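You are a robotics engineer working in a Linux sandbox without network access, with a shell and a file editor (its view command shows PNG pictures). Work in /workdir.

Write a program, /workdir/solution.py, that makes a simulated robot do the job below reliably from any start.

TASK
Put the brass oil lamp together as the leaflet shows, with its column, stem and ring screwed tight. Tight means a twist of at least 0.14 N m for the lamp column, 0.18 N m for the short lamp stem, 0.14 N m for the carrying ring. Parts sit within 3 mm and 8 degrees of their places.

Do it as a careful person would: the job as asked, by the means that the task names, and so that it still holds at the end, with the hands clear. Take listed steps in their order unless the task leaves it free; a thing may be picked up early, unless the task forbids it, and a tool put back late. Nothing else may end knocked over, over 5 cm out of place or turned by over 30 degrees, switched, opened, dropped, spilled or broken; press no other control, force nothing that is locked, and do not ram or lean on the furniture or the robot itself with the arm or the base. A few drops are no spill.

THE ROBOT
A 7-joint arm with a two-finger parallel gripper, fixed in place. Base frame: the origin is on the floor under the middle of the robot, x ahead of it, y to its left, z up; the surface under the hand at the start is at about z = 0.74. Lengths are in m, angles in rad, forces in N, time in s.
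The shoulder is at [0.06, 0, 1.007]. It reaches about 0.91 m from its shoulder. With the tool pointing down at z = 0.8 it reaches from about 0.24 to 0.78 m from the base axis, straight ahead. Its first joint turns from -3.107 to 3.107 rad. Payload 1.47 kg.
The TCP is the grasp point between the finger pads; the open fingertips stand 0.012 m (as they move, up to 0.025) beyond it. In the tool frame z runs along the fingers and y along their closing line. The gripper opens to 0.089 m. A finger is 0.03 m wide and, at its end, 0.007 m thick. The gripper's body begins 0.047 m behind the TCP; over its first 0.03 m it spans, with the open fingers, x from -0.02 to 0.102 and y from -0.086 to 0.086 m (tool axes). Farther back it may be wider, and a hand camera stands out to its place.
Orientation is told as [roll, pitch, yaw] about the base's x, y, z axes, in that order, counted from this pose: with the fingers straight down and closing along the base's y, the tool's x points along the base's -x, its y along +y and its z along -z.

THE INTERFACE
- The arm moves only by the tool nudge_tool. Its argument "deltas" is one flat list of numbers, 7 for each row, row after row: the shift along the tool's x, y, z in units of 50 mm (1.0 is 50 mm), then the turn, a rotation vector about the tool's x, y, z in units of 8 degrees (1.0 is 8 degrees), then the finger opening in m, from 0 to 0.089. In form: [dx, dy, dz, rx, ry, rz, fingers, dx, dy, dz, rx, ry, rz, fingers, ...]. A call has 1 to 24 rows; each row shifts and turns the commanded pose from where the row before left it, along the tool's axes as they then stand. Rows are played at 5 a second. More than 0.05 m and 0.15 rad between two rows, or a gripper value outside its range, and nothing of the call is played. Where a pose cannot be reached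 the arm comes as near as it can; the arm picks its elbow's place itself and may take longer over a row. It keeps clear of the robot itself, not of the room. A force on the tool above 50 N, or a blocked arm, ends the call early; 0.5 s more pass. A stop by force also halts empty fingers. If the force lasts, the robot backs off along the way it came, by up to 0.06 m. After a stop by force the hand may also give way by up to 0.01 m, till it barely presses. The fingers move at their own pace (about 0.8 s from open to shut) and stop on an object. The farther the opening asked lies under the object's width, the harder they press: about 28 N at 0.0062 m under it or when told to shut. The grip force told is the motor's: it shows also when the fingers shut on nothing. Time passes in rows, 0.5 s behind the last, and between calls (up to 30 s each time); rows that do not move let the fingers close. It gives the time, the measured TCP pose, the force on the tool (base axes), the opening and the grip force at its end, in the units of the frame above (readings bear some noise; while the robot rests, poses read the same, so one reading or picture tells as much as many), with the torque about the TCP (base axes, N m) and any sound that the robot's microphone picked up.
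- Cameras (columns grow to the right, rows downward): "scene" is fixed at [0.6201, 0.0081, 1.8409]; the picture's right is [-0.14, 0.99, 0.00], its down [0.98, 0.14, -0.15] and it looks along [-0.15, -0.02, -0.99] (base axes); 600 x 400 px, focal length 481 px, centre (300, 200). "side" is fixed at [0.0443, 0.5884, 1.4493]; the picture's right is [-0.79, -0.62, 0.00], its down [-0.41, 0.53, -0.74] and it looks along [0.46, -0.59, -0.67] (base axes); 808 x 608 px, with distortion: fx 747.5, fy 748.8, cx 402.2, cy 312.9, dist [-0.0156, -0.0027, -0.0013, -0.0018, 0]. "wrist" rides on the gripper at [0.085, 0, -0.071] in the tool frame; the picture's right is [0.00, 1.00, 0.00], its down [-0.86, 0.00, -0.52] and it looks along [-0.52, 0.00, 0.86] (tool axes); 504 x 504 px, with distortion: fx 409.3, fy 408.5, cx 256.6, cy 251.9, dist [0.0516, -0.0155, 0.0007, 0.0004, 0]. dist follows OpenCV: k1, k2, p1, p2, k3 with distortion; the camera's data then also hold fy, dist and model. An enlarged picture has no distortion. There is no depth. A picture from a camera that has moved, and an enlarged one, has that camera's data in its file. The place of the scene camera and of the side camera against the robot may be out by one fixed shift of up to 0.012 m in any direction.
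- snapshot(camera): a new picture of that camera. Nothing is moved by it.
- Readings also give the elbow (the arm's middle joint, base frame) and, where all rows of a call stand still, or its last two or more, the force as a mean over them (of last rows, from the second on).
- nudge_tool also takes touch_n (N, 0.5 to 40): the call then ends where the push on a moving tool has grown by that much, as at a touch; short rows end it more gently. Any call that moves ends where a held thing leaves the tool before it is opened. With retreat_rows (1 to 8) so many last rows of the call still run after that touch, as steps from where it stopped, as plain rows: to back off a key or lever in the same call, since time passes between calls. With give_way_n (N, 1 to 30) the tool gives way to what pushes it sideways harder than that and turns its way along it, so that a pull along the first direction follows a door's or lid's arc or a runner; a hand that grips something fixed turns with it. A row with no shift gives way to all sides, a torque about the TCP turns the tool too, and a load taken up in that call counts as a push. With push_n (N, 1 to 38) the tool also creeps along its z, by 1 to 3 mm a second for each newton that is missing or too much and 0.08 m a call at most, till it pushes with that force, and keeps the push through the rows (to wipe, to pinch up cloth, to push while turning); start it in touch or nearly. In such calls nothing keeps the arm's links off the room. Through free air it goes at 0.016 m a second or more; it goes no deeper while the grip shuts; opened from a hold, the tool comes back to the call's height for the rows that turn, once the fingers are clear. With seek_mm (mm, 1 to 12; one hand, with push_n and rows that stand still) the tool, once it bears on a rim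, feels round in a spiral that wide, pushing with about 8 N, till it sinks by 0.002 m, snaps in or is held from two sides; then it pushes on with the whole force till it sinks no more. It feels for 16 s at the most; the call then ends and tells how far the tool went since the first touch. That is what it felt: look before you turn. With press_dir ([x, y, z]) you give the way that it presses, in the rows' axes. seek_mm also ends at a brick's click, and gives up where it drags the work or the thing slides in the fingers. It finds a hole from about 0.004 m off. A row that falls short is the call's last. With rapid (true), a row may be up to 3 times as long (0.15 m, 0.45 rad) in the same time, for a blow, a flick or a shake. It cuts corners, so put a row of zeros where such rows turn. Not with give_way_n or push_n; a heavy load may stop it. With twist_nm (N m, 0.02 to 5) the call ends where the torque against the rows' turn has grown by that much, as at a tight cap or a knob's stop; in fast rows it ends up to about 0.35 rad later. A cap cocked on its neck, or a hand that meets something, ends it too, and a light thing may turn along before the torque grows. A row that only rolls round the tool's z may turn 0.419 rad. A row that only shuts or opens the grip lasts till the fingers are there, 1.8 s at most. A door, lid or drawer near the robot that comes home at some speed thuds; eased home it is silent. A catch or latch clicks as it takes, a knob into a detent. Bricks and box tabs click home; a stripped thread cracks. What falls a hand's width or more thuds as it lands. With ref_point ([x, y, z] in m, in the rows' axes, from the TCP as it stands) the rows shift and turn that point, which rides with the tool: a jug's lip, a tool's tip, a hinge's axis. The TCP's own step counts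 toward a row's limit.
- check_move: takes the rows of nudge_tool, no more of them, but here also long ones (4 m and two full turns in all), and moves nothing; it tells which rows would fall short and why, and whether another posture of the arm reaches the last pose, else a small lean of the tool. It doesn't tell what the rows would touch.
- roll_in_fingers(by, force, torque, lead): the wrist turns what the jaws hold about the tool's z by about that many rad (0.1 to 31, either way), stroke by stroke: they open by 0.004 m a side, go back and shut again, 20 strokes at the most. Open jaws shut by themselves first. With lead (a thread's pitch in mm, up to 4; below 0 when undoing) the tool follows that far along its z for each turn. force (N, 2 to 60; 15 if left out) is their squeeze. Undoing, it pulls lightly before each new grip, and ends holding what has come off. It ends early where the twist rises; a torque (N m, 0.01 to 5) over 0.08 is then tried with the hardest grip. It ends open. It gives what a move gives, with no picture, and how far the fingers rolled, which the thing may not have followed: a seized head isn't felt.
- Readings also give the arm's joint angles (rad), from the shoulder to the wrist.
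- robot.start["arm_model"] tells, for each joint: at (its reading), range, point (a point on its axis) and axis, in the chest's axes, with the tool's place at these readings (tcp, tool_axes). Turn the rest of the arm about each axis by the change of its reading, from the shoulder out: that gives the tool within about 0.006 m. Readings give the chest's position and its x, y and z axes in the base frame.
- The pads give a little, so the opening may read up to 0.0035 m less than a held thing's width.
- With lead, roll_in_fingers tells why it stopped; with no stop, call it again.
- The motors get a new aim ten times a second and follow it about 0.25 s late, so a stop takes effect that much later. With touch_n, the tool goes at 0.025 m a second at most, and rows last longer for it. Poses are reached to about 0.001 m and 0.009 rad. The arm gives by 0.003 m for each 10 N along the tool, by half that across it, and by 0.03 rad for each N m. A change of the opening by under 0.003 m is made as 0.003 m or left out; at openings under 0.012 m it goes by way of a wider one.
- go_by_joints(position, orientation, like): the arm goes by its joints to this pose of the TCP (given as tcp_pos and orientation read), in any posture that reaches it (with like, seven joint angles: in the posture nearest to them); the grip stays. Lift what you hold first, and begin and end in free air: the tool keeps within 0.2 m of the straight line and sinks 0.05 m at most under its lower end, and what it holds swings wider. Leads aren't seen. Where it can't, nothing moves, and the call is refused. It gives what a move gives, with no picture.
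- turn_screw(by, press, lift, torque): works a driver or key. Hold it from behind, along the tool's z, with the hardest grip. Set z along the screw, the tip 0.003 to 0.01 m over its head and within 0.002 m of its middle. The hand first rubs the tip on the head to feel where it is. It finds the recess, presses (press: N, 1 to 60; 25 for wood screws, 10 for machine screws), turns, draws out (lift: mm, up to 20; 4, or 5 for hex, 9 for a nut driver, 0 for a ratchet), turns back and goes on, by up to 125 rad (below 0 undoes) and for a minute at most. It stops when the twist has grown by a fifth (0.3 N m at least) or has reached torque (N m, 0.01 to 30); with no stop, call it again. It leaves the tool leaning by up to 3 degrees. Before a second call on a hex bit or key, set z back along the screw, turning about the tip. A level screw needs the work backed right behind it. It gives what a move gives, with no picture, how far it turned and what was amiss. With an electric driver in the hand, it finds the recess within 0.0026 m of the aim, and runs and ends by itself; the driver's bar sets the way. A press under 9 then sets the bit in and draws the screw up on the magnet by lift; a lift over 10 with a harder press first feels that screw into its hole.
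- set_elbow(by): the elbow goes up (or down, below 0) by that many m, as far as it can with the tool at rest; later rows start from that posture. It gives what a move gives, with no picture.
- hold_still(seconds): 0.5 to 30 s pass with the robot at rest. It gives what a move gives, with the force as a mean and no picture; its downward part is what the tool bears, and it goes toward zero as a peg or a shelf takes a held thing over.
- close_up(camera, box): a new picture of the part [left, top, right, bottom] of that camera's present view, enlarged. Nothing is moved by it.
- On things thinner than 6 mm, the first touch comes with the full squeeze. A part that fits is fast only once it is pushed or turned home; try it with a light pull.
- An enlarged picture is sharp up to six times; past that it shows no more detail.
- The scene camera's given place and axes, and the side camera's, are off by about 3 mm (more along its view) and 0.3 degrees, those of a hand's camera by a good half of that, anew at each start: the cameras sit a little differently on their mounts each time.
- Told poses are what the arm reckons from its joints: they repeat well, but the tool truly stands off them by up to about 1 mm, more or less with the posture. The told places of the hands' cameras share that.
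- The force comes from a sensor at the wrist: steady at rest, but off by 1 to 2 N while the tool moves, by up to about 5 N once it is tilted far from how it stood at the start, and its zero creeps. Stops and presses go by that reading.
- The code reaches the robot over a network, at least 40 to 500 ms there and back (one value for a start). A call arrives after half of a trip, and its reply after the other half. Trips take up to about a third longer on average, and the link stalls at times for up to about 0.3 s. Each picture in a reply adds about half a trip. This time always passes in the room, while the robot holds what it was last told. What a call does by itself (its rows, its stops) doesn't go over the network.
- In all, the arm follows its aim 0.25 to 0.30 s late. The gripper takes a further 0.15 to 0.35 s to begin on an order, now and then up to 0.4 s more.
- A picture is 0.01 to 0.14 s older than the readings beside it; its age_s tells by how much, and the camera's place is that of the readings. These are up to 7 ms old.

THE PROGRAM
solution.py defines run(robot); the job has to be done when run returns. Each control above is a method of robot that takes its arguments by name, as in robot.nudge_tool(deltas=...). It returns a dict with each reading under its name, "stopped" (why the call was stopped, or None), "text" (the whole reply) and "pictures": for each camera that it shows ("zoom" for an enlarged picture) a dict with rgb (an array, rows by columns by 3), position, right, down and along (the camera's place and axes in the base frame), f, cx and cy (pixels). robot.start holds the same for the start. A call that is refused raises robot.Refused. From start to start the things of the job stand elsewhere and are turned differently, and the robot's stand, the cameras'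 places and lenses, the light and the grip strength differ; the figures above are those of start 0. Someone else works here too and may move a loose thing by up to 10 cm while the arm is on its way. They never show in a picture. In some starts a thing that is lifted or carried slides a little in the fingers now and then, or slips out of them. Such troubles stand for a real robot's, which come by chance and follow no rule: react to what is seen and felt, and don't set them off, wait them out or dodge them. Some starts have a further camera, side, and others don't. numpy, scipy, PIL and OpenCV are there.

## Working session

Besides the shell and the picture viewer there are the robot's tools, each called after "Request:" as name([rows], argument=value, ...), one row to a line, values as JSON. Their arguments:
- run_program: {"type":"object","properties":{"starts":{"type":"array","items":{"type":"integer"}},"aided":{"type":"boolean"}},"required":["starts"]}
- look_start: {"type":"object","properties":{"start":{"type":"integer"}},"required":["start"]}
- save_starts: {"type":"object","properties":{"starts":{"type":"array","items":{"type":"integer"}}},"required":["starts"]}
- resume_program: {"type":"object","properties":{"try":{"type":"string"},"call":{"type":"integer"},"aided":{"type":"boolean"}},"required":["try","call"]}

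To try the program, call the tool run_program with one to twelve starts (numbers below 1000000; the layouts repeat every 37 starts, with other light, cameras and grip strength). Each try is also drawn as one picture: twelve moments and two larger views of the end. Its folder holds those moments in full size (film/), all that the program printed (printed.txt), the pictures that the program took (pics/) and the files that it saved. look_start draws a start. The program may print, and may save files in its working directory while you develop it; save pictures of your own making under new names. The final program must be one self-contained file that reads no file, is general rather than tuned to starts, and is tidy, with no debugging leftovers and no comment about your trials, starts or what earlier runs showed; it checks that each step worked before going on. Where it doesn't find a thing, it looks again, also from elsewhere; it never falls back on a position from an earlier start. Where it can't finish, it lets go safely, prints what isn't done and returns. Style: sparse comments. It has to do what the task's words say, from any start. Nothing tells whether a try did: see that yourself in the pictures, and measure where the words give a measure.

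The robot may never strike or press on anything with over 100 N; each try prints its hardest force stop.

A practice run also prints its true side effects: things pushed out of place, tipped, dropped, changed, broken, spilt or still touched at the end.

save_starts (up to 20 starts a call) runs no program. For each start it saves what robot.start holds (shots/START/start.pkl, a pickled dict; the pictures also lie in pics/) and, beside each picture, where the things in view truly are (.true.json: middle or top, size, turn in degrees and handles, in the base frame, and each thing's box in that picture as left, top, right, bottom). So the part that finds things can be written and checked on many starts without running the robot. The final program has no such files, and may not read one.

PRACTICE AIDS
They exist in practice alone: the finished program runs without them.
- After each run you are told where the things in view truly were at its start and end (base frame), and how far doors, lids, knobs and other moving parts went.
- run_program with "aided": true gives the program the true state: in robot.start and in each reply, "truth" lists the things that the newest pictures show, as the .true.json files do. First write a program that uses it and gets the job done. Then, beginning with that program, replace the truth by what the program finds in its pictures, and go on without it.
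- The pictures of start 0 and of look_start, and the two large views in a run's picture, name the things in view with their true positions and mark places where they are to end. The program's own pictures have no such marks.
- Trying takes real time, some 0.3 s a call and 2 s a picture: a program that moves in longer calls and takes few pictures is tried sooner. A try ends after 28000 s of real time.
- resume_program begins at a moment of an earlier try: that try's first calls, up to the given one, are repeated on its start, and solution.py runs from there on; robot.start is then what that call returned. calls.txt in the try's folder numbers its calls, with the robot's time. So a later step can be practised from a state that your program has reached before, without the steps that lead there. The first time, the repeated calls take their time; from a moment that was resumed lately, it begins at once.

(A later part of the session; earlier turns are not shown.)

```bash
cd /workdir && sed -n 1,470p src/f_job.py
```

```text
# ---------------------------------------------------------------- knowing where things are

FLAT = [0.01, 0.01, 0.0006, 0.003, 0.003]
FIXED = 1e-4
AXIAL = ('foot', 'column', 'lid', 'stem')
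ON_FONT = ('font', 'wick holder', 'shade')
HUBS = {'font': (np.eye(4), 7 * DEG), 'ring': (shift(42 * MM * Z) @ UPRIGHT, 18 * DEG)}


class Bench:
    """What is known of the things on the table, and the looks that keep it so."""

    def __init__(self, robot):
        self.things = []
        self.arm = Arm(robot, self.things)
        self.scene_error = np.zeros(3)
        self.places = np.array([self.arm.chain.shoulder * [1, 1, 0] + r * level(a * DEG) + PLANE * Z
                                for r in np.arange(0.3, 0.93, 0.015) for a in range(-76, 77, 2)])
        self.margins = np.zeros(len(self.places))
        self.emptied, self.refuted = [], []
        self.stale, self.lamp_moved, self.calibrated = True, False, False

    def loose(self, kind):
        return [t for t in self.things if t.kind == kind and not t.fitted]

    def lamp(self, *kinds):
        return [t for t in self.things if t.fitted and (t.kind in kinds or not kinds)]

    def missing(self):
        kinds = [t.kind for t in self.things]
        return [kind for kind, n in INVENTORY.items() for _ in range(n - kinds.count(kind))]

    def trial(self, pics, things, slack, reach=5 * MM, axes=np.eye(3), guess=np.eye(4)):
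        """How well these things fit the pictures at best, and the motion that takes them there."""
        copies = [Thing(t.kind, guess @ t.T) for t in things]
        score = fit(pics, copies, slack, [t for t in self.things if t not in things], reach, axes)
        return score, copies[0].T @ inverse(things[0].T)

    def unwind(self, pics, thing, score, slack, axes):
        """A fit may catch only the round body of the font or the ring; tries other turns, and gives the best score."""
        if thing.kind in HUBS and score > 0.4:
            hub, step = HUBS[thing.kind]
            start, bar = thing.T, score + 0.06
            for n in sorted(range(-10, 11), key=abs)[1:]:
                if score > 0.8:
                    break
                guess = start @ hub @ turn(n * step * Z) @ inverse(thing.T @ hub)
                turned, motion = self.trial(pics, [thing], slack, 5 * MM, axes, guess)
                if turned > bar:
                    thing.T, score, bar = motion @ thing.T, turned, turned
        return score

    def measure(self, pics, thing, reach=5 * MM):
        """Fits a loose thing to the pictures, within the ways that it can rest."""
        spin = FIXED if thing.kind in ROUND else 0.2
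        if thing.upright:
            thing.T = about(thing.centre, swung(thing.T[:3, 2], Z)) @ thing.T if not thing.aloft else thing.T
            slack, axes = FLAT + [spin], np.eye(3)
        else:
            slack, axes = [0.01, 0.01, 0.005, spin, 0.2, 0.2], frame(Z, thing.T[:3, 2], Z)[:3, :3]
        score = self.unwind(pics, thing, fit(pics, [thing], slack, self.things, reach, axes), slack, axes)
        if thing.kind == 'shade' and abs(thing.T[2, 1]) > 0.99 and thing.centre[2] < TABLE + 9 * MM:
            along = turn((heading(thing.T[:3, 2]) + np.pi / 2) * Z)
            laid = on_table('shade', shift(thing.centre) @ along @ rest_poses('shade')[0][0]) @ inverse(thing.T)
            as_laid, motion = self.trial(pics, [thing], [0.01, 0.01, FIXED, FIXED, FIXED, 0.2], 2 * MM, guess=laid)
            if not as_laid < score - 0.06:
                thing.T, score = motion @ thing.T, as_laid
        if not thing.upright and thing.points[:, 2].min() < TABLE:
            thing.T = on_table(thing.kind, thing.T)
        return score

    def slot_is_filled(self, shade, pic):
        """Whether a shade stands in this slot of its block; without a close picture, whether one was left there."""
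        place = shade.T[:3, 3]
        if pic is None:
            return all(np.linalg.norm(place - empty) > 0.03 for empty in self.emptied)
        score = self.measure([pic], shade, 7 * MM)
        if score < 0.3:
            self.emptied.append(place)
        return score > 0.65

    def detect(self, view, kinds, known, pic=None):
        found = find(view, [kind for kind in kinds if SHAPES[kind].colour in ('paper', 'wood')], known)
        for shade in [shade for t in known + found if t.kind == 'shade block' for shade in shades_in(t)]:
            others = [t for t in known + found if t.kind == 'shade']
            if (len(others) < INVENTORY['shade'] and all(np.linalg.norm(t.centre - shade.centre) > 0.03 for t in others)
                    and self.slot_is_filled(shade, pic)):
                found.append(shade)
        left = list(kinds)
        for thing in found:
            left.remove(thing.kind)
        return found + find(view, [kind for kind in left if 'brass' in SHAPES[kind].colour], known + found)

    def overview(self):
        """The table as the scene camera shows it, the arm being swung aside."""
        arm, pics = self.arm, []
        if not self.things:
            pics = arm.scene_pictures()
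            arm.slide(max(0, 1.08 - arm.T[2, 3]) * Z, step=0.04)
        for side in sorted((-1.45, 1.45), key=lambda a: abs(a - arm.q[0])):
            out = level(side)
            goals = [frame(-Z, out, arm.chain.shoulder * [1, 1, 0] + r * out + 1.08 * Z) for r in (0.46, 0.52, 0.4)]
            try:
                arm.go_to_one(goals, [0, 1, 2])
            except Setback:
                continue
            pics += arm.scene_pictures()
        pics = pics or arm.scene_pictures()
        for pic in pics:
            pic.C = shift(-self.scene_error) @ pic.C
        return plan_view(pics)

    def survey(self):
        """Finds the loose things anew. What the hand's camera has shown counts for more than this distant view."""
        view = self.overview()
        before = [t for t in self.things if not t.fitted and t is not self.arm.held
                  and view.shows(apply(t.T, t.shape.corners)).mean() > 0.7]
        self.things[:] = [t for t in self.things if t not in before]
        for new in self.detect(view, self.missing(), list(self.things)):
            same = [t for t in before if t.kind == new.kind and t.kind not in PERIOD
                    and np.linalg.norm(t.centre - new.centre) < 0.006 and t.T[:3, 2] @ new.T[:3, 2] > 0.9]
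            if sum(t.kind == new.kind and np.linalg.norm(t.centre - new.centre) < 0.015 for t in self.refuted) < 2:
                self.things.append(same[0] if same else new)
        for old in before:
            if old.kind in self.missing() and Obstacles(self.things).tree.query(old.centre)[0] > 0.012:
                self.things.append(old)
        self.margins = np.maximum(self.margins, table_margins(view, self.things, self.places))
        self.stale = False
        trace('survey; missing', self.missing(), pic=view, things=self.things)  #DBG

    def refresh(self, pic):
        """Brings the loose things that a picture from the hand shows up to date."""
        doubtful = {}
        for thing in [t for t in self.things if not t.fitted and t is not self.arm.held]:
            share = pic.shows(thing.points).mean()
            if share > 0.1:
                before = thing.T
                score = self.measure([pic], thing, 7 * MM)
                if not score > 0.6:
                    thing.T = before
                    if share > 0.7 and np.isfinite(score) and thing.kind != 'leaflet':
                        doubtful[thing] = score
        kinds = [t.kind for t in doubtful] + [kind for kind in self.missing() if kind != 'leaflet']
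        if not kinds:
            return
        known = list(doubtful)
        self.things[:] = [t for t in self.things if t not in known]
        for new in self.detect(plan_view([pic]), kinds, list(self.things), pic):
            doubtful[new] = np.nan_to_num(self.measure([pic], new, 7 * MM)) - 0.05
        trace('doubtful', [(t.kind, round(float(s), 2), t.centre) for t, s in doubtful.items()], pic=pic, things=self.things + list(doubtful))  #DBG
        for thing in sorted(doubtful, key=doubtful.get, reverse=True):
            twin = any(t.kind == thing.kind and np.linalg.norm(t.centre - thing.centre) < 0.014 for t in self.things)
            if thing.kind in self.missing() and doubtful[thing] > 0.3 and not twin:
                self.things.append(thing)
        gone = [t for t in known if t not in self.things and t.kind in self.missing()]
        self.refuted, self.stale = self.refuted + gone, self.stale or bool(gone)

    def search(self, kind):
        """Goes over the table with the hand's camera till a loose thing of this kind is found."""
        places = [r * level(a * DEG) for r, angles in ((0.4, (-60, -20, 20, 60)), (0.7, (75, 50, 25, 0, -25, -50)))
                  for a in angles]
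        for tilt, place in itertools.product((0, 0.55), places):
            try:
                self.arm.look(place + TABLE * Z, 0.45, [slanted(tilt, heading(place) + np.pi / 2)])
            except Setback:
                continue
            self.refresh(self.arm.picture())
            if self.loose(kind):
                return
        raise Missing(f'no {kind} is to be found')

    def in_sight(self, thing):
        """A test for tool poses: whether the hand's camera sees most of the thing from there."""
        points = thing.points[::len(thing.shape.points) // 30 + 1]
        others = [t for t in self.things if t not in (thing, self.arm.held) and t.points[:, 2].max() > TABLE + 0.03]

        def hidden(eye):
            return np.any([t.shape.hides(apply(inverse(t.T), points), apply(inverse(t.T), eye)) for t in others], 0)

        anyway = np.all([hidden(thing.centre - 0.3 * slanted(0.7, angle)) for angle in circle(6)], 0)
        return lambda T, q: np.mean(hidden((T @ self.arm.mount)[:3, 3]) & ~anyway) < 0.3

    def locate(self, kind, preference=lambda thing: 0):
        """Looks at a loose thing of this kind from above; gives it with the picture."""
        arm = self.arm
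        if self.stale or not self.loose(kind):
            self.survey()
        if not self.loose(kind):
            self.search(kind)
        thing = max(self.loose(kind), key=preference)
        sights = [-Z]
        if kind == 'shade' and abs(thing.T[2, 1]) < 0.5:
            sights = [slanted(0.5, heading(side * thing.T[:3, 1])) for side in (-1, 1)]
        for _ in range(2):
            arm.look(thing.centre, 0.28, sights, self.in_sight(thing))
            if arm.width < 0.012:
                arm.spread(0.05)
            self.refresh(arm.picture())
            if self.stale or not self.loose(kind):
                break
            place = thing.centre
            thing = min(self.loose(kind), key=lambda t: np.linalg.norm(t.centre - place))
            if np.linalg.norm(thing.centre - place) < 0.06:
                pic = arm.picture(thing.centre, thing.shape.radius + 0.012)
                score = self.measure([pic], thing)
                trace('locate', kind, score, thing.centre, lean(thing.T @ DOWN) / DEG, pic=pic, things=[thing])  #DBG
                if score > 0.55:
                    return thing, pic
                self.things.remove(thing)
                self.refuted.append(thing)
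                break
        raise Setback(f'the {kind} cannot be made out')

    def calibrate(self, foot, pic):
        """Measures the foot, and how the hand's camera truly sits, from views all round it."""
        arm, pics = self.arm, [pic]
        out = unit((foot.centre - arm.chain.shoulder) * [1, 1, 0])
        leans = np.arange(0, 41, 5) * DEG
        for height, rolls in ((0.16, (2.0, -2.0)), (0.07, (-2.0, 0, 2.0))):
            arm.go_to_one([frame(slanted(a, heading(out)), out, foot.centre) @ shift(-(height + 0.008) * Z)
                           for a in leans], 10 * leans, margin=0.015)
            for roll in rolls:
                try:
                    arm.travel(np.r_[arm.q[:6], roll], arm.T @ turn((roll - arm.q[6]) * Z))
                except Setback:
                    continue
                pics.append(arm.picture(foot.centre, 0.085))
        scores = [self.trial([pic], [foot], FLAT + [FIXED], 4 * MM)[0] for pic in pics]
        if len(pics) < 4 or not np.min(scores) > 0.6:
            raise Setback('the foot was not seen from all round')
        told = pic.C
        fit(pics, [foot], [0.005, 0.005, 0.0003, 1e-3, 1e-3, FIXED], lens=[0.001] * 3 + [0.004] * 3)
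        arm.lens = arm.lens @ inverse(told) @ pic.C
        self.calibrated = True
        trace('lens', scores, arm.lens[:3, 3] * 1000, rotvec(arm.lens) / DEG, foot.T[:3, 3], self.scene_error, np.median(arm.offsets, 0) * 1000)  #DBG

    def match_cameras(self):
        """Takes the scene camera's error from where the hand's camera sees the foot."""
        for foot in self.loose('foot'):
            self.arm.look(foot.centre, 0.3)
            score, motion = self.trial([self.arm.picture()], [foot], [0.02, 0.02, 0.0003, 1e-3, 1e-3, FIXED], 0.022)
            if score > 0.7:
                self.scene_error = (foot.centre - apply(motion, foot.centre)) * [1, 1, 0]
                for thing in self.things:
                    thing.T = shift(-self.scene_error) @ thing.T

    def track_lamp(self, pics, reach=8 * MM):
        """Fits the lamp to the pictures; its font and its ring may have turned as well."""
        core = [t for t in self.lamp(*AXIAL) if t.checked]
        score, motion = self.trial(pics, core, [reach, reach, 0.3 * MM] + [FIXED] * 3, reach)
        way = (apply(motion, core[0].centre) - core[0].centre) * [1, 1, 0]
        self.lamp_moved = not score > 0.55
        trace('track', score, way * 1000)  #DBG
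        if self.lamp_moved:
            raise Setback('the lamp is not where it was')
        if np.linalg.norm(way) < 2 * MM:
            for pic in pics:
                pic.C = shift(-way) @ pic.C
        else:
            for thing in self.lamp():
                thing.T = shift(way) @ thing.T
        for part in self.lamp('font', 'ring'):
            best = (0.55, 0)
            for angle in sorted(np.arange(-80, 91, 10) * DEG, key=abs):
                score, motion = self.trial(pics, [part], [0.4 * MM] * 3 + [0.002, 0.002, 0.1], 7 * MM,
                                           guess=about(part.centre, turn(angle * Z)))
                best = max(best, (np.nan_to_num(score), rotvec(motion)[2]))
                if best[0] > 0.75:
                    break
            trace(part.kind, 'turned', best[0], best[1] / DEG, angle / DEG)  #DBG
            for thing in self.lamp(*ON_FONT) if part.kind == 'font' else [part]:
                thing.T = about(part.centre, turn(best[1] * Z)) @ thing.T

    def find_lamp(self):
        arm, foot = self.arm, self.lamp('foot')[0]
        for take in (self.lamp_view, self.overview):
            known = [t for t in self.things if not t.fitted and np.linalg.norm(t.centre - foot.centre) > 0.2]
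            for seen in find(take(), ['foot'], known):
                way = (seen.centre - foot.centre) * [1, 1, 0]
                for thing in self.lamp():
                    thing.T = shift(way) @ thing.T
                arm.look(foot.centre, 0.42)
                try:
                    return self.track_lamp([arm.picture()], 0.022)
                except Setback:
                    continue
        raise Setback('the lamp is not to be found')

    def lamp_view(self):
        self.arm.look(self.lamp('foot')[0].centre, 0.45)
        return plan_view([self.arm.picture()])


# ---------------------------------------------------------------- the job

PITCH = 1.25 * MM
THREAD = 3 * PITCH
# For each screwed part: the twist asked for, and the width and the fingertips' height at which it is turned.
SCREWED = {'column': (0.14, 32, 56.5), 'stem': (0.18, 27, 19), 'ring': (0.14, 8, 33)}
# For each part on the lamp's axis: its height above the table, and how far it slides over the part below.
STACK = {'column': (32, 12), 'font': (92, 65.5), 'lid': (126, 31.5), 'stem': (146, 11.5), 'ring': (196, 12)}
STEPS = ['column', 'font', 'lid', 'stem', 'ring'] + ['wick holder'] * 4 + ['shade'] * 2
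PATIENCE = 900
LAMP_REACH = 0.608
PROBES = [r * MM * level(angle + np.pi / 2) for r, n in ((0, 1), (1.0, 6), (2.0, 10)) for angle in circle(n)]


class Job(Bench):
    def __init__(self, robot):
        super().__init__(robot)
        self.grasp, self.tried, self.misses, self.site = None, [], 0, None
        self.vetted, self.inspected, self.aimed_at = [], False, np.zeros(3)

    def to_do(self):
        left = list(STEPS)
        for thing in self.lamp(*STEPS):
            if thing.checked:
                left.remove(thing.kind)
        return left

    def step(self):
        unchecked = [t for t in self.lamp() if not t.checked]
        if self.arm.held and not self.lamp_moved:
            self.deliver()
        elif not self.lamp():
            self.begin()
        elif self.lamp_moved:
            self.find_lamp()
        elif unchecked and unchecked[0].kind in SCREWED and not unchecked[0].tight and not self.misses:
            self.screw(unchecked[0])
        elif unchecked:
            self.confirm(unchecked[0])
        elif self.to_vet():
            self.vet(self.to_vet()[0])
        elif self.to_do():
            self.fetch(self.to_do()[0])
        else:
            self.inspect()

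    def work(self):
        """Goes step by step till the lamp is finished, or till too many steps in a row have brought nothing."""
        least, reason, idle, since = len(STEPS), None, 0, self.arm.reply['time_s']
        while self.to_do() or not self.inspected:
            if idle > 60 or self.arm.reply['time_s'] > since + PATIENCE:
                return reason or 'it made no headway'
            try:
                self.step()
            except (Setback, self.arm.robot.Refused) as setback:
                trace('SETBACK', setback)  #DBG
                if str(setback) != reason:
                    print(f'Setback: {setback}.')
                reason = str(setback)
            idle += 1
            if len(self.to_do()) < least:
                least, reason, idle, since = len(self.to_do()), None, 0, self.arm.reply['time_s']
                self.tried, self.arm.shunned = [], []
        return None

    def give_up(self):
        """Leaves what the hand holds on the table, or else on whatever is below it."""
        for release in (self.put_down, self.lower_and_let_go):
            with contextlib.suppress(Setback, self.arm.robot.Refused):
                if self.arm.held:
                    release()

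    def lower_and_let_go(self):
        self.sink(self.arm.held.points[:, 2].min() - TABLE)
        self.let_go()

    def begin(self):
        """Takes the foot as the lamp's start; one too far out to be worked on from above is brought nearer first."""
        self.arm.fingers(OPEN)
        if not self.things:
            self.survey()
            self.match_cameras()
        foot, pic = self.locate('foot')
        if not self.calibrated:
            self.calibrate(foot, pic)
        if self.distance(foot.centre) < LAMP_REACH:
            foot.T, foot.fitted, foot.checked, self.site = shift([*foot.T[:2, 3], TABLE]), True, True, None
        elif self.spots(foot):
            self.take(foot, pic)
        else:
            self.make_room(foot)

    def distance(self, points):
        return np.linalg.norm((points - self.arm.chain.shoulder)[..., :2], axis=-1)

    def make_room(self, foot):
        """Chooses the site within reach where least is in the foot's way, and takes a part away from there."""
        places, needed = self.places, foot.shape.radius + 0.02
        others = [t for t in self.things if t is not foot]
        blocked = np.array([cKDTree(t.points).query(places)[0] < needed for t in others])
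        prices = [t.shape.radius if t.kind in STEPS else np.inf for t in others]
        prices = np.where(blocked.T, prices, 0).sum(1) + 0.03 * np.linalg.norm(places - foot.centre, axis=1)
        prices[(self.margins < needed) | (self.distance(places) > LAMP_REACH)] = np.inf
        if not np.isfinite(prices.min()):
            self.stale = True
            raise Setback('there is no room for the foot within reach')
        self.site, part = places[prices.argmin()], others[blocked[:, prices.argmin()].argmax()]
        trace('NOTE room', self.site, prices.min(), part.kind, part.centre)  #DBG
        self.take(*self.locate(part.kind, lambda t: -np.linalg.norm(t.centre - part.centre)))

    def to_vet(self):
        early = len(self.lamp()) == 1
        return [t for t in self.things if early and t.kind in STEPS[1:] and t not in self.vetted]

    def vet(self, thing):
        """Moves a part away early if the finished lamp would be in the way of taking it."""
        foot = self.lamp('foot')[0].T[:3, 3]
        planned = [Thing(kind, shift(foot + height * MM * Z) @ turn((heading(foot) + np.pi / 2) * Z))
                   for kind, (height, _) in STACK.items()]

        def cost(part, more):
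            return grasp_cost(self.arm, part, Obstacles([t for t in self.things if t is not part] + more))

        self.vetted.append(thing)
        if cost(thing, planned) > 3:
            thing, pic = self.locate(thing.kind, lambda t: -np.linalg.norm(t.centre - thing.centre))
            trace('NOTE vet', thing.kind, thing.centre, cost(thing, planned), cost(thing, []))  #DBG
            if cost(thing, planned) > min(cost(thing, []) + 1, 20):
                if len(self.tried) < 4:
                    self.vetted.pop()
                self.take(thing, pic)

    # ------------------------------------------------------------ taking and putting down

    def failures(self, thing):
        return sum(np.linalg.norm(T[:3, 3] - thing.centre) < 0.03 for T in self.tried)

    def fetch(self, kind):
        def ease(thing):
            return thing.aloft - np.linalg.norm(thing.centre - self.arm.chain.shoulder) - 0.15 * self.failures(thing)

        try:
            self.take(*self.locate(kind, ease))
        except Missing:
            self.presume(kind)
            raise

    def presume(self, kind):
        """Takes a missing part to have fallen into the seat last aimed at, till a look says otherwise."""
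        thing = Thing(kind, min(self.seats(kind), key=lambda seat: np.linalg.norm(seat.T[:3, 3] - self.aimed_at)).T)
        thing.fitted, self.misses = True, 1
        self.things.append(thing)

    def take(self, thing, pic):
        """Picks a thing up, or draws it into the open first; for one that could roll away that is the last resort."""
        arm, tried, spots = self.arm, self.tried, self.spots(thing)
        grasp = plan(arm, thing, self.seats(thing.kind), tried) or plan(arm, thing, spots, tried)
        if grasp is None:
            tried.append(shift(thing.centre))
            if self.failures(thing) > 5 * thing.rolls and len(tried) % 6 and self.drag(thing):
                return
            grasp = plan(arm, thing, spots, tried, thorough=True)
        if grasp is None:
            raise Setback(f'the {thing.kind} cannot be taken where it lies')
        tried.append(thing.T @ grasp.G)
        self.pick(thing, grasp, pic)

    def ways_out(self, thing):
        """Free ways over the table, the best first, that bring the thing toward the open and within easy reach.

        A thing that leans on a block could take it along, so it is drawn off the block, and only a short way.
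        """
        points, out = thing.points[::len(thing.shape.points) // 150 + 1], thing.centre - self.arm.chain.shoulder
        others = [t for t in self.things if t is not thing
                  and np.linalg.norm(t.centre - thing.centre) < t.shape.radius + thing.shape.radius + 0.3]
        steps, table = np.arange(0.015, 0.16, 0.015)[:, None], cKDTree(self.places)
```

```bash
cd /workdir && sed -n 470,930p src/f_job.py
```

```text
        def room(ways):
            there = (points + ways[:, None]).reshape(-1, 3)
            depths = [t.shape.depth(apply(inverse(t.T), there)).reshape(len(ways), -1).max(1) for t in others]
            return np.column_stack([self.margins[table.query(thing.centre + ways)[1]] - 0.03, *np.negative(depths)])

        def overlap(way):
            return max([0] + [(t.shape.corners.max(0) - abs(apply(inverse(t.T), points + way)))[:, :2].min(1).max()
                              for t in others if t.shape.colour == 'wood'])

        def merits(ways):
            gaps, far = room(ways), np.linalg.norm((out + ways)[:, :2], axis=1)
            free = np.logical_and.accumulate((gaps >= least).all(1))
            return (np.minimum(gaps[:, 1:] - 0.045, 0).sum(1) - 0.4 * np.maximum(far - 0.55, 0))[free]

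        def merit(way, there):
            later = merits(way - 1.5 * steps[::2] * unit((out + way) * [1, 1, 0])).max(initial=-np.inf) - 0.015
            beyond = np.linalg.norm((out + way)[:2]) - max(np.linalg.norm(out[:2]), 0.72)
            across = thing.rolls * np.linalg.norm(np.cross(way, thing.T[:3, 2]))
            return max(there, later) - 1.5 * max(beyond, 0) - 8 * overlap(way) - across + 0.02 * np.linalg.norm(way)

        least, found = np.minimum(room(np.zeros((1, 3))), 3 * MM) - 0.7 * MM, []
        for ways in (steps[:3 if overlap(0) > 2 * MM else None] * level(a) for a in circle(48) + len(self.tried)):
            rated = [(merit(way, there), *way) for way, there in zip(ways, merits(ways))]
            found += [max(rated)] if rated else []
        trace('NOTE ways', np.round(sorted(found, reverse=True)[:4], 3).tolist())  #DBG
        return [np.array(way) for _, *way in sorted(found, reverse=True)]

    def drag(self, thing):
        """Presses the shut fingertips on a thing and draws it into the open; gives whether there was a way."""
        arm, obstacles, boxes = self.arm, self.arm.obstacles(thing), hand_boxes(0)
        top = min(thing.points, key=lambda point: np.linalg.norm((point - thing.centre)[:2]) - point[2])
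        goals = []
        for tilt, angle, roll in itertools.product((0, 20, 32, 44, 56), circle(18), circle(4)):
            T = frame(slanted(tilt * DEG, angle), level(angle + roll), top)
            tips = apply(T, box_corners(boxes[:2]).reshape(-1, 3))
            goals.append(shift(top + 0.03 * Z - tips[tips[:, 2] < tips[:, 2].min() + MM].mean(0)) @ T)

        def clear(hover, q):
            """On a long way the fingers must stay clear even if they slip off the thing, down to the table."""
            path = [shift(share * way - 0.03 * Z) @ hover for share in np.linspace(0, 1, 12)]
            slip = shift((TABLE - top[2]) * (np.linalg.norm(way) > 0.046) * Z)
            return arm.follows(q, path, obstacles) and all(
                obstacles.hand_gap(T, boxes[4:]) > 6 * MM and obstacles.hand_gap(slip @ T, boxes[:4]) > 0 for T in path)

        arm.fingers(0)
        ways = self.ways_out(thing)
        for way in ways[:10] + [0.03 * unit(way) for way in ways[:4]]:
            try:
                arm.go_to_one(goals, 2 * lean(np.array(goals)), 0.015, clear)
            except Setback:
                continue
            trace('NOTE drag', thing.kind, top, way, lean(arm.T) / DEG)  #DBG
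            if self.sink(0.046):
                arm.slide(way, step=0.008, push_n=5, press_dir=(-Z @ arm.T[:3, :3]).tolist())
                thing.T = shift(way) @ thing.T
                trace('dragged', arm.reply['ft_force'], arm.T[:3, 3])  #DBG
            arm.slide(0.04 * Z)
            return True
        return False

    def pick(self, thing, grasp, pic):
        arm, self.grasp = self.arm, grasp
        arm.spread(grasp.opening)
        arm.go_near(grasp.q, thing.T @ grasp.G @ shift(-BACK_OFF * Z))
        if arm.opening != grasp.opening:
            arm.fingers(grasp.opening)
        before = thing.centre
        close = arm.picture(thing.centre, thing.shape.radius + 0.012)
        self.measure([pic, close], thing, 3 * MM)
        score = fit([close], [thing], [MM, MM, 0.3 * MM] + [0.004] * 3, self.things, 2 * MM)
        trace('pick', thing.kind, score, (thing.centre - before) * 1000, 'lean', lean(arm.T) / DEG, grasp.pad, grasp.width, arm.q, pic=close, things=[thing])  #DBG
        if score < 0.5 or np.linalg.norm(thing.centre - before) > 6 * MM:
            raise Setback(f'the {thing.kind} is not where it was')
        goal = thing.T @ grasp.G
        lowest = apply(goal, box_corners(grasp.shut[:2]))[..., 2].min()
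        goal = shift(max(0, TABLE + 1.0 * MM - lowest) * Z) @ goal
        arm.move(goal @ shift(-0.035 * Z), rest=0)
        if arm.move(goal, step=0.004, touch_n=7) and np.linalg.norm(arm.T[:3, 3] - goal[:3, 3]) > 2.5 * MM:
            self.let_go()
            raise Setback(f'the hand met something on its way to the {thing.kind}')
        if thing.flat:
            self.feel_for_table()
        arm.fingers(0)
        trace('shut', arm.width, arm.reply['grip_force'], arm.reply['ft_force'], (arm.T[:3, 3] - goal[:3, 3]) * 1000)  #DBG
        if not -4.5 * MM < arm.width - grasp.width < 2.5 * MM:
            self.let_go()
            raise Setback(f'the fingers missed the {thing.kind}')
        arm.hold = inverse(arm.T) @ thing.T
        arm.hold[1, 3] = inverse(grasp.G)[1, 3]
        arm.held, arm.held_width = thing, arm.width
        self.misses = 0
        if thing.kind == 'shade':
            self.emptied.append(thing.T[:3, 3])
        arm.slide((0.08 if thing.aloft else 0.04) * Z, step=0.01)
        self.check_hold()

    def feel_for_table(self):
        """Sets the fingertips so that they just brush the table when shut; they reach farther as they close."""
        arm = self.arm
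        growth = (fingertip(self.grasp.width) - fingertip(arm.width)) * np.cos(lean(arm.T))
        z0 = arm.T[2, 3]  #DBG
        if self.sink(growth + 5 * MM):
            trace('NOTE table', (arm.T[2, 3] - z0) * 1000, growth * 1000, arm.reply['ft_force'])  #DBG
            arm.slide((growth - 0.4 * MM) * Z)

    def check_hold(self):
        """Measures how the thing lies in the fingers; a plate held by its faces shows the camera too little."""
        arm, thing, grasp = self.arm, self.arm.held, self.grasp
        if grasp.width < 3 * MM:
            return
        pics, axes = [arm.picture(thing.centre, thing.shape.radius + 0.012)], arm.T[:3, :3]
        score, motion = self.trial(pics, [thing], [0.6 * MM, 0.3 * MM, 0.6 * MM, 0.006, 0.015, 0.006], 2 * MM, axes)
        firm = score  #DBG
        pivot, bar = apply(arm.T, (grasp.pad[0], 0, fingertip(grasp.width) - grasp.pad[1])), score + 0.06
        for angle, drop in itertools.product((0, -12, 12, -25, 25, -40, 40), (0, 0.007)):
            if not score < 0.88:
                break
            guess = shift(-drop * Z) @ about(pivot, turn(angle * DEG * axes[:, 1]))
            slid = self.trial(pics, [thing], [4 * MM, 0.5 * MM, 4 * MM, 0.02, 0.15, 0.02], 5 * MM, axes, guess)
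            if slid[0] > bar:
                score, motion = slid
                bar = score + 0.02
        was = Thing(thing.kind, thing.T)  #DBG
        thing.T = motion @ thing.T
        score = self.unwind(pics, thing, score, [MM] * 3 + [0.05] * 3, axes)
        trace('hold', thing.kind, firm, score, (thing.centre - was.centre) @ axes * 1000, rotvec(thing.T @ inverse(was.T)) @ axes / DEG, arm.width, pic=pics[0], things=[thing])  #DBG
        if score < 0.6:
            thing.T, self.misses = arm.T @ arm.hold, self.misses + 2
            raise Setback(f'the {thing.kind} is not seen in the fingers')
        arm.hold = inverse(arm.T) @ thing.T
        grasp.G = inverse(arm.hold)

    def let_go(self):
        arm = self.arm
        arm.held = None
        arm.fingers(self.grasp.opening)
        arm.slide(4 * MM * Z, rest=0)
        arm.move(arm.T @ shift(-BACK_OFF * Z), step=0.012)

    def spots(self, thing, rest=None):
        """Free places on the table, within easy reach, where the thing could rest."""
        places, margins = self.places, self.margins - thing.shape.radius
        room = self.arm.obstacles(thing).tree.query(places)[0] - thing.shape.radius
        if self.site is not None and thing.kind != 'foot':
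            room = np.minimum(room, np.linalg.norm(places - self.site, axis=1) - 0.1 - thing.shape.radius)
        out = self.distance(places)
        prices = 25 * np.maximum(0.06 - room, 0) + 30 * np.maximum(0.06 - margins, 0) + 6 * np.maximum(out - 0.53, 0)
        prices += np.linalg.norm(places - thing.centre, axis=1)
        prices[(np.minimum(room, margins) < 0.012) | (out > (LAMP_REACH if thing.kind == 'foot' else 0.635))] = np.inf
        rest, seats, chosen = resting(thing) if rest is None else rest, [], []
        for i in np.argsort(prices):
            if np.isfinite(prices[i]) and len(chosen) < 5 and all(np.linalg.norm(places[i] - p) > 0.06 for p in chosen):
                chosen.append(places[i])
                for angle in circle(12):
                    T = on_table(thing.kind, shift(places[i]) @ turn(angle * Z) @ rest)
                    seats.append(Seat(T, 0.0, 2 * MM, prices[i] + 1.0 * (1 + T[:3, 2] @ unit(places[i] * [1, 1, 0]))))
        return seats

    def placing(self, seats):
        return best_placing(self.arm, [(0, self.grasp)], seats, self.arm.obstacles(), least=MM)[2] if seats else None

    def put_down(self):
        """Sets the held thing down on the table."""
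        arm, thing, grasp = self.arm, self.arm.held, self.grasp
        hanging = swung(arm.T[:3, 2], -Z) @ shift(-thing.centre) @ thing.T
        raised = [Seat(seat.above(0.01), 0.0, price=seat.price) for seat in self.spots(thing, hanging)]
        seat = self.placing(self.spots(thing)) or self.placing(raised)
        if seat is None:
            raise Setback(f'there is no place to put the {thing.kind} down')
        arm.go_near(seat.q, seat.above(STANDOFF) @ grasp.G)
        arm.move(seat.above(8 * MM) @ grasp.G, step=0.012)
        arm.slide(-0.024 * Z, step=1.5 * MM, touch_n=4, rest=0)
        thing.T = on_table(thing.kind, shift(thing.centre) @ resting(thing))
        trace('put down', thing.kind, thing.centre)  #DBG
        self.let_go()

    # ------------------------------------------------------------ fitting parts

    def seats(self, kind):
        if not self.lamp() or kind != self.to_do()[0]:
            return []
        foot = self.lamp('foot')[0].T
        if kind in STACK:
            height, entry = np.multiply(STACK[kind], MM)
            free = THREAD * (kind in SCREWED)
            across = heading(foot[:3, 3] - self.arm.chain.shoulder) + np.pi / 2
            return [Seat(shift(foot[:3, 3] + (height + free) * Z) @ turn(a * Z), entry - free,
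                         price=(kind == 'font') * abs(wrap(a - across, np.pi))) for a in circle(24)]
        taken = [t.T[:2, 3] for t in self.lamp(kind)]
        empty = [T for T in self.sockets(kind) if all(np.linalg.norm(place - T[:2, 3]) > 0.02 for place in taken)]
        if kind == 'wick holder':
            return [Seat(T @ turn(a * Z), 12 * MM, 2 * MM) for T in empty for a in circle(18)]
        return [Seat(T @ turn(a * Z), 16.5 * MM) for T in empty for a in circle(2)]

    def sockets(self, kind):
        """The places on the font of the wick holders, or of the shades."""
        places, height = (CUPS, 24 * MM) if kind == 'wick holder' else (SLOTS, 19.7 * MM)
        return [self.lamp('font')[0].T @ T @ shift(height * Z) for T in places]

    def deliver(self):
        arm, thing = self.arm, self.arm.held
        seat = self.placing(self.seats(thing.kind)) if self.misses < 4 else None
        if seat is None:
            return self.put_down()
        self.misses, self.aimed_at = self.misses + 1, seat.T[:3, 3]
        self.aim(seat)
        if not self.insert(seat):
            arm.slide((seat.entry + HOVER - self.height_over(seat)) * Z, step=0.005)
            raise Setback(f'the {thing.kind} does not go in')
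        thing.T, thing.fitted, self.misses, self.inspected = seat.T, True, 0, False
        if thing.kind == 'shade' and self.grasp.width > 3 * MM:
            self.stand_up(thing)
        self.let_go()

    def stand_up(self, shade):
        """A shade may tip against the wall of its slot as the fingers open; they then take it and set it upright."""
        arm, start, axis = self.arm, self.arm.T, shade.T[:3, 0]

        def tipped(angle):
            return about(apply(shade.T, 4 * MM * Z), turn(angle * axis))

        arm.held = None
        for again in range(4):
            arm.fingers(self.grasp.opening)
            pic = arm.picture(shade.centre, 0.06)
            pic.cluttered = True
            fits = [self.trial([pic], [shade], [MM] * 3 + [0.03] * 3, 3 * MM, guess=tipped(angle))
                    for angle in (0, -3 * DEG, 3 * DEG)]
            score, motion = max(fits, key=lambda result: np.nan_to_num(result[0]))
            tilt = rotvec(motion) @ axis
            trace('NOTE tipped', score, tilt / DEG, pic=pic, things=[Thing('shade', motion @ shade.T)])  #DBG
            if not (score > 0.8 and 1.7 * DEG < abs(tilt) < 7 * DEG):
                return
            if again:
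                arm.move(start, step=0.003)
            arm.fingers(0)
            arm.move(tipped(-tilt) @ arm.T, step=0.002, touch_n=5)

    def aim(self, seat):
        """Brings the held part over its seat, measuring both on the way."""
        arm, grasp, kind = self.arm, self.grasp, self.arm.held.kind
        arm.go_near(seat.q, seat.above(seat.entry + STANDOFF) @ grasp.G)
        planned, pics = grasp.G, []
        for height, radius in ((STANDOFF, 0.075), (HOVER, 0.06)):
            if pics:
                arm.move(seat.above(seat.entry + height) @ grasp.G, step=0.012)
            pics.append(arm.picture(seat.above(seat.entry)[:3, 3], radius))
            self.check_hold()
            if (np.linalg.norm(rotvec(inverse(planned) @ grasp.G)) > 4 * DEG
                    or np.linalg.norm(planned[:3, 3] - grasp.G[:3, 3]) > 3 * MM):
                self.misses -= 0.5
                raise Setback(f'the {kind} has shifted in the fingers')
        parts = self.lamp() if kind in STACK else self.lamp('font')
        slack = [2 * MM, 2 * MM, 0.4 * MM] + ([FIXED] * 3 if kind in STACK else [0.004, 0.004, 0.03])
        score, motion = self.trial(pics, parts, slack, 3 * MM)
        trace('target', score, (apply(motion, seat.T[:3, 3]) - seat.T[:3, 3]) * 1000, rotvec(motion) / DEG, arm.q, pic=pics[-1], things=[Thing(t.kind, motion @ t.T) for t in parts] + [arm.held])  #DBG
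        if score < 0.45:
            self.lamp_moved = True
            arm.slide(STANDOFF * Z)
            raise Setback('the lamp is not where it was')
        if np.isfinite(score):
            seat.T = motion @ seat.T

    def height_over(self, seat):
        return self.arm.held.T[2, 3] - seat.T[2, 3]

    def sink(self, by):
        """Lowers the hand by so much at most; gives whether it met something."""
        far = by > 0.02
        return bool(self.arm.slide(-by * Z, step=(2.5 if far else 1.2) * MM, touch_n=6 if far else 4, rest=0))

    def insert(self, seat):
        """Gives whether the held part went into its seat.

        Feeling round on a beak would drag the lamp along, so there a part that catches is lifted and tried beside.
        """
        central = self.arm.held.kind in STACK
        for offset in PROBES[:1 if central else None]:
            if offset.any(): trace('PROBE', offset * 1000)  #DBG
            for _ in range(2):
                self.arm.move(seat.above(seat.entry + 2.5 * MM) @ shift(offset) @ self.grasp.G, step=0.005)
            if self.lower(seat, seeks=3 * central):
                return self.height_over(seat) > -2.7 * MM
        return False

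    def lower(self, seat, seeks):
        """Lowers the held part, feeling round at most so often where it catches; gives whether it got down."""
        arm = self.arm
        slack = (4.5 if arm.held.kind in SCREWED else 2.5) * MM
        for way in (min(seat.entry + 4.5 * MM, 0.015), None, None, None, None):
            caught = self.sink(way or self.height_over(seat) + 3.5 * MM)
            height = self.height_over(seat)
            trace('sink', caught, height * 1000, arm.reply['ft_force'], arm.reply['wrist_torque'], (arm.held.T[:2, 3] - seat.T[:2, 3]) * 1000)  #DBG
            if caught and height > seat.fall + slack:
                if not seeks:
                    break
                seeks -= 1
                arm.play([np.zeros(6)] * 2, push_n=8, seek_mm=3, press_dir=(-Z @ arm.T[:3, :3]).tolist())
                trace('SEEK', height * 1000, self.height_over(seat) * 1000, (arm.held.T[:3, 3] - seat.T[:3, 3]) * 1000, arm.reply['stopped'])  #DBG
                if self.height_over(seat) > height - 1.5 * MM:
                    break
            if self.height_over(seat) <= seat.fall + (slack if caught else MM):
                return True
        return False

    # ------------------------------------------------------------ screwing

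    def twist(self, thing, angle, rest=0, **options):
        """Turns the gripped part along its thread; gives whether a rising torque stopped that."""
        arm, start, n = self.arm, self.arm.T, int(angle / 0.35) + 1
        row = np.array([0, 0, PITCH / (2 * np.pi), 0, 0, 1]) * angle / n
        stopped = arm.play([row] * n + [np.zeros(6)] * rest, **options)
        turned = wrap(rotvec(inverse(start) @ arm.T)[2] - angle / 2) + angle / 2
        left = thing.T[2, 3] - self.proper_place(thing)[2, 3]
        thing.T = shift(-min(turned * PITCH / (2 * np.pi), left) * Z) @ thing.T @ turn(-turned * Z)
        trace('twist', angle, turned, arm.reply['wrist_torque'], arm.reply['ft_force'], arm.T[:3, 3] * 1000, arm.width, arm.q[6])  #DBG
        return 'torque' in (stopped or '')

    def tighten(self, thing, zero):
        """Turns on in small steps, reading the twist at rest. Pressing down keeps the foot still.

        The twist passes through the threads below, which a stroke may have slackened, so it has to do for them too.
        """
        arm, twists, tight = self.arm, [], False
        needed = 1.35 * max(SCREWED[part.kind][0] for part in self.lamp(*SCREWED))
        arm.slide(-2 * MM * Z)
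        while not tight and len(twists) < 26 and arm.q[6] < 2.85:
            self.twist(thing, 0.04, rest=2)
            twists.append(arm.reply['wrist_torque'][2] - zero)
            tight = twists[-1] >= 1.25 * needed or (len(twists) > 2 and min(twists[-3:]) >= needed)
        trace('NOTE tight', thing.kind, tight, needed, zero, np.round(twists, 2))  #DBG
        arm.slide(2 * MM * Z)
        if tight:
            print(f'The {thing.kind} is tight at {twists[-1]:.2f} N m.')
        return tight

    def screw(self, thing):
        """Turns a part home from above, stroke by stroke, and tightens it."""
        arm = self.arm
        _, width, tips = SCREWED[thing.kind]
        width, flat = width * MM, thing.kind == 'ring'
        clear, rise = 0.058 if flat else width + 0.012, 0.07 if thing.kind == 'column' else 0.045

        def grip(across, higher=0.0):
            return frame(-Z, across, thing.T[:3, 3] + (tips * MM + fingertip(width) + higher) * Z)

        yaw = heading(thing.T[:3, 3] - arm.chain.shoulder) + (0.4 if flat else 2.7)
        if flat:
            yaw -= (yaw - heading(thing.T[:3, 0])) % np.pi
        self.misses += 1
        arm.fingers(clear)
        arm.go_to_one([grip(level(yaw), rise)], [0], margin=0.004)
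        try:
            arm.move(grip(level(yaw), 0.008), step=0.015)
            if arm.move(grip(level(yaw)), step=0.002, touch_n=5) and arm.T[2, 3] > grip(X, 2.5 * MM)[2, 3]:
                raise Setback(f'the {thing.kind} stands too high to be screwed')
            snug = False
            for _ in range(16 if flat else 10):
                zero = arm.reply['wrist_torque'][2]
                arm.fingers(0)
                if not -4.5 * MM < arm.width - width < 3 * MM:
                    raise Setback(f'the fingers missed the {thing.kind}')
                if snug:
                    thing.tight, snug = self.tighten(thing, zero), False
                    if thing.tight:
                        return
                else:
                    snug = self.twist(thing, 2.8 - arm.q[6], twist_nm=0.1)
                arm.fingers(clear)
                back = np.pi * (arm.q[6] > 0.35) if flat else max(arm.q[6] - 1.5, 0) if snug else arm.q[6] + 2.8
                n = int(back / 0.41) + 1
                arm.play([np.array([0, 0, -3 * MM, 0, 0, 0])] + [np.array([0, 0, 0, 0, 0, -back / n])] * n)
                arm.move(grip(arm.T[:3, 0]), rest=2 * snug)
            raise Setback(f'the {thing.kind} does not get tight')
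        finally:
            arm.fingers(clear)
            arm.slide(rise * Z)

    # ------------------------------------------------------------ checking

    def proper_place(self, thing):
        """Where a fitted part belongs, turned as it is."""
        if thing.kind not in STACK:
            ways = [T[:3, 3] - thing.T[:3, 3] for T in self.sockets(thing.kind)]
            return shift(min(ways, key=np.linalg.norm)) @ thing.T
        place = self.lamp('foot')[0].T[:3, 3] + STACK[thing.kind][0] * MM * Z
        return shift(place) @ turn(heading(thing.T[:3, 0]) * Z)

    def sits_right(self, pic, thing):
        guess = self.proper_place(thing) @ inverse(thing.T)
        spin = FIXED if thing.kind in ROUND else 0.1
        play, tilt = (0.4 * MM, 0.01) if thing.kind in STACK else (1.5 * MM, 0.04)
        score, motion = self.trial([pic], [thing], [play, play, 4 * MM, tilt, tilt, spin], guess=guess)
        off = (motion @ thing.T)[:3, 3] - (guess @ thing.T)[:3, 3]
        trace('sits', thing.kind, score, off * 1000, rotvec(motion @ inverse(guess)) / DEG, pic=pic, things=[Thing(thing.kind, motion @ thing.T)])  #DBG
        leans = thing.kind == 'shade' and lean(motion @ thing.T @ DOWN) > 2.4 * DEG
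        return score > 0.7 and np.linalg.norm(off) < 3 * MM and not leans

    def side_look(self, thing, angles, distance=0.25, margin=0.02):
        arm = self.arm
        arm.look(thing.centre, distance, [slanted(45 * DEG, angle) for angle in angles], self.in_sight(thing))
        pics = [arm.picture(), arm.picture(thing.centre, thing.shape.radius + margin)]
        self.track_lamp(pics)
        pics[1].cluttered = True
        return pics[1]

    def confirm(self, thing):
        """Looks whether a part sits in its place; one that does not is screwed on, taken off or sought."""
        pics, angles = [], circle(12)
        for _ in range(2):
            pics.append(self.side_look(thing, angles))
            if self.sits_right(pics[-1], thing) and (thing.tight or thing.kind not in SCREWED):
                thing.T, thing.checked = self.proper_place(thing), True
                return
            angles = heading(pics[-1].C[:3, 2]) + np.array([-1.5, 1.5])
        thing.T, slack = self.proper_place(thing), [4 * MM, 4 * MM, 6 * MM, 0.15, 0.15, 0.15]
        fits = [self.trial(pics, [thing], slack, 7 * MM, guess=shift(height * Z))
                for height in np.arange(0, 0.07 if thing.kind == 'font' else 0.035, 0.007)]
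        score, motion = max(fits, key=lambda result: np.nan_to_num(result[0]))
        trace('NOTE astray', thing.kind, score, (motion @ thing.T)[:3, 3] - thing.T[:3, 3], rotvec(motion) / DEG, pic=pics[-1], things=[Thing(thing.kind, motion @ thing.T)])  #DBG
        self.misses = 0
        if not score > 0.78:
            self.things.remove(thing)
        elif thing.kind in SCREWED and (motion @ thing.T)[2, 3] < thing.T[2, 3] + THREAD + 3 * MM:
            thing.T, thing.tight = shift(max((motion @ thing.T - thing.T)[2, 3], 0) * Z) @ thing.T, False
        else:
            thing.T, thing.fitted = motion @ thing.T, False
        raise Setback(f'the {thing.kind} does not sit in its place')

    def inspect(self):
        """Looks the lamp over from two sides; a part that is not seen in its place has to be confirmed anew."""
        stem, doubtful = self.lamp('stem')[0], self.lamp('ring', 'wick holder', 'shade')
        for side in (-1, 1):
            pic = self.side_look(stem, [heading(stem.centre) + 0.8 * side], 0.33, 0.11)
            doubtful = [thing for thing in doubtful if not self.sits_right(pic, thing)]
        for thing in doubtful:
            thing.checked = False
        trace('NOTE inspect', [t.kind for t in doubtful])  #DBG
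        self.inspected = True


def resting(thing):
    """The thing's nearest way of resting on a bare table, round the origin."""
    axis = thing.T[:3, 2]
    stands = thing.kind not in LYING or (axis[2] > 0.7 and thing.kind != 'ring')
    tilt = 0 if stands else LYING[thing.kind] * DEG
    return swung(axis, -slanted(tilt, heading(-axis))) @ shift(-thing.centre) @ thing.T


def run(robot):
    job = Job(robot)
    trace(job=job)  #DBG
    reason = job.work()
    if reason:
        job.give_up()
        print(f'Not done: {", ".join(job.to_do()) or "the last look"}; {reason}.')
```

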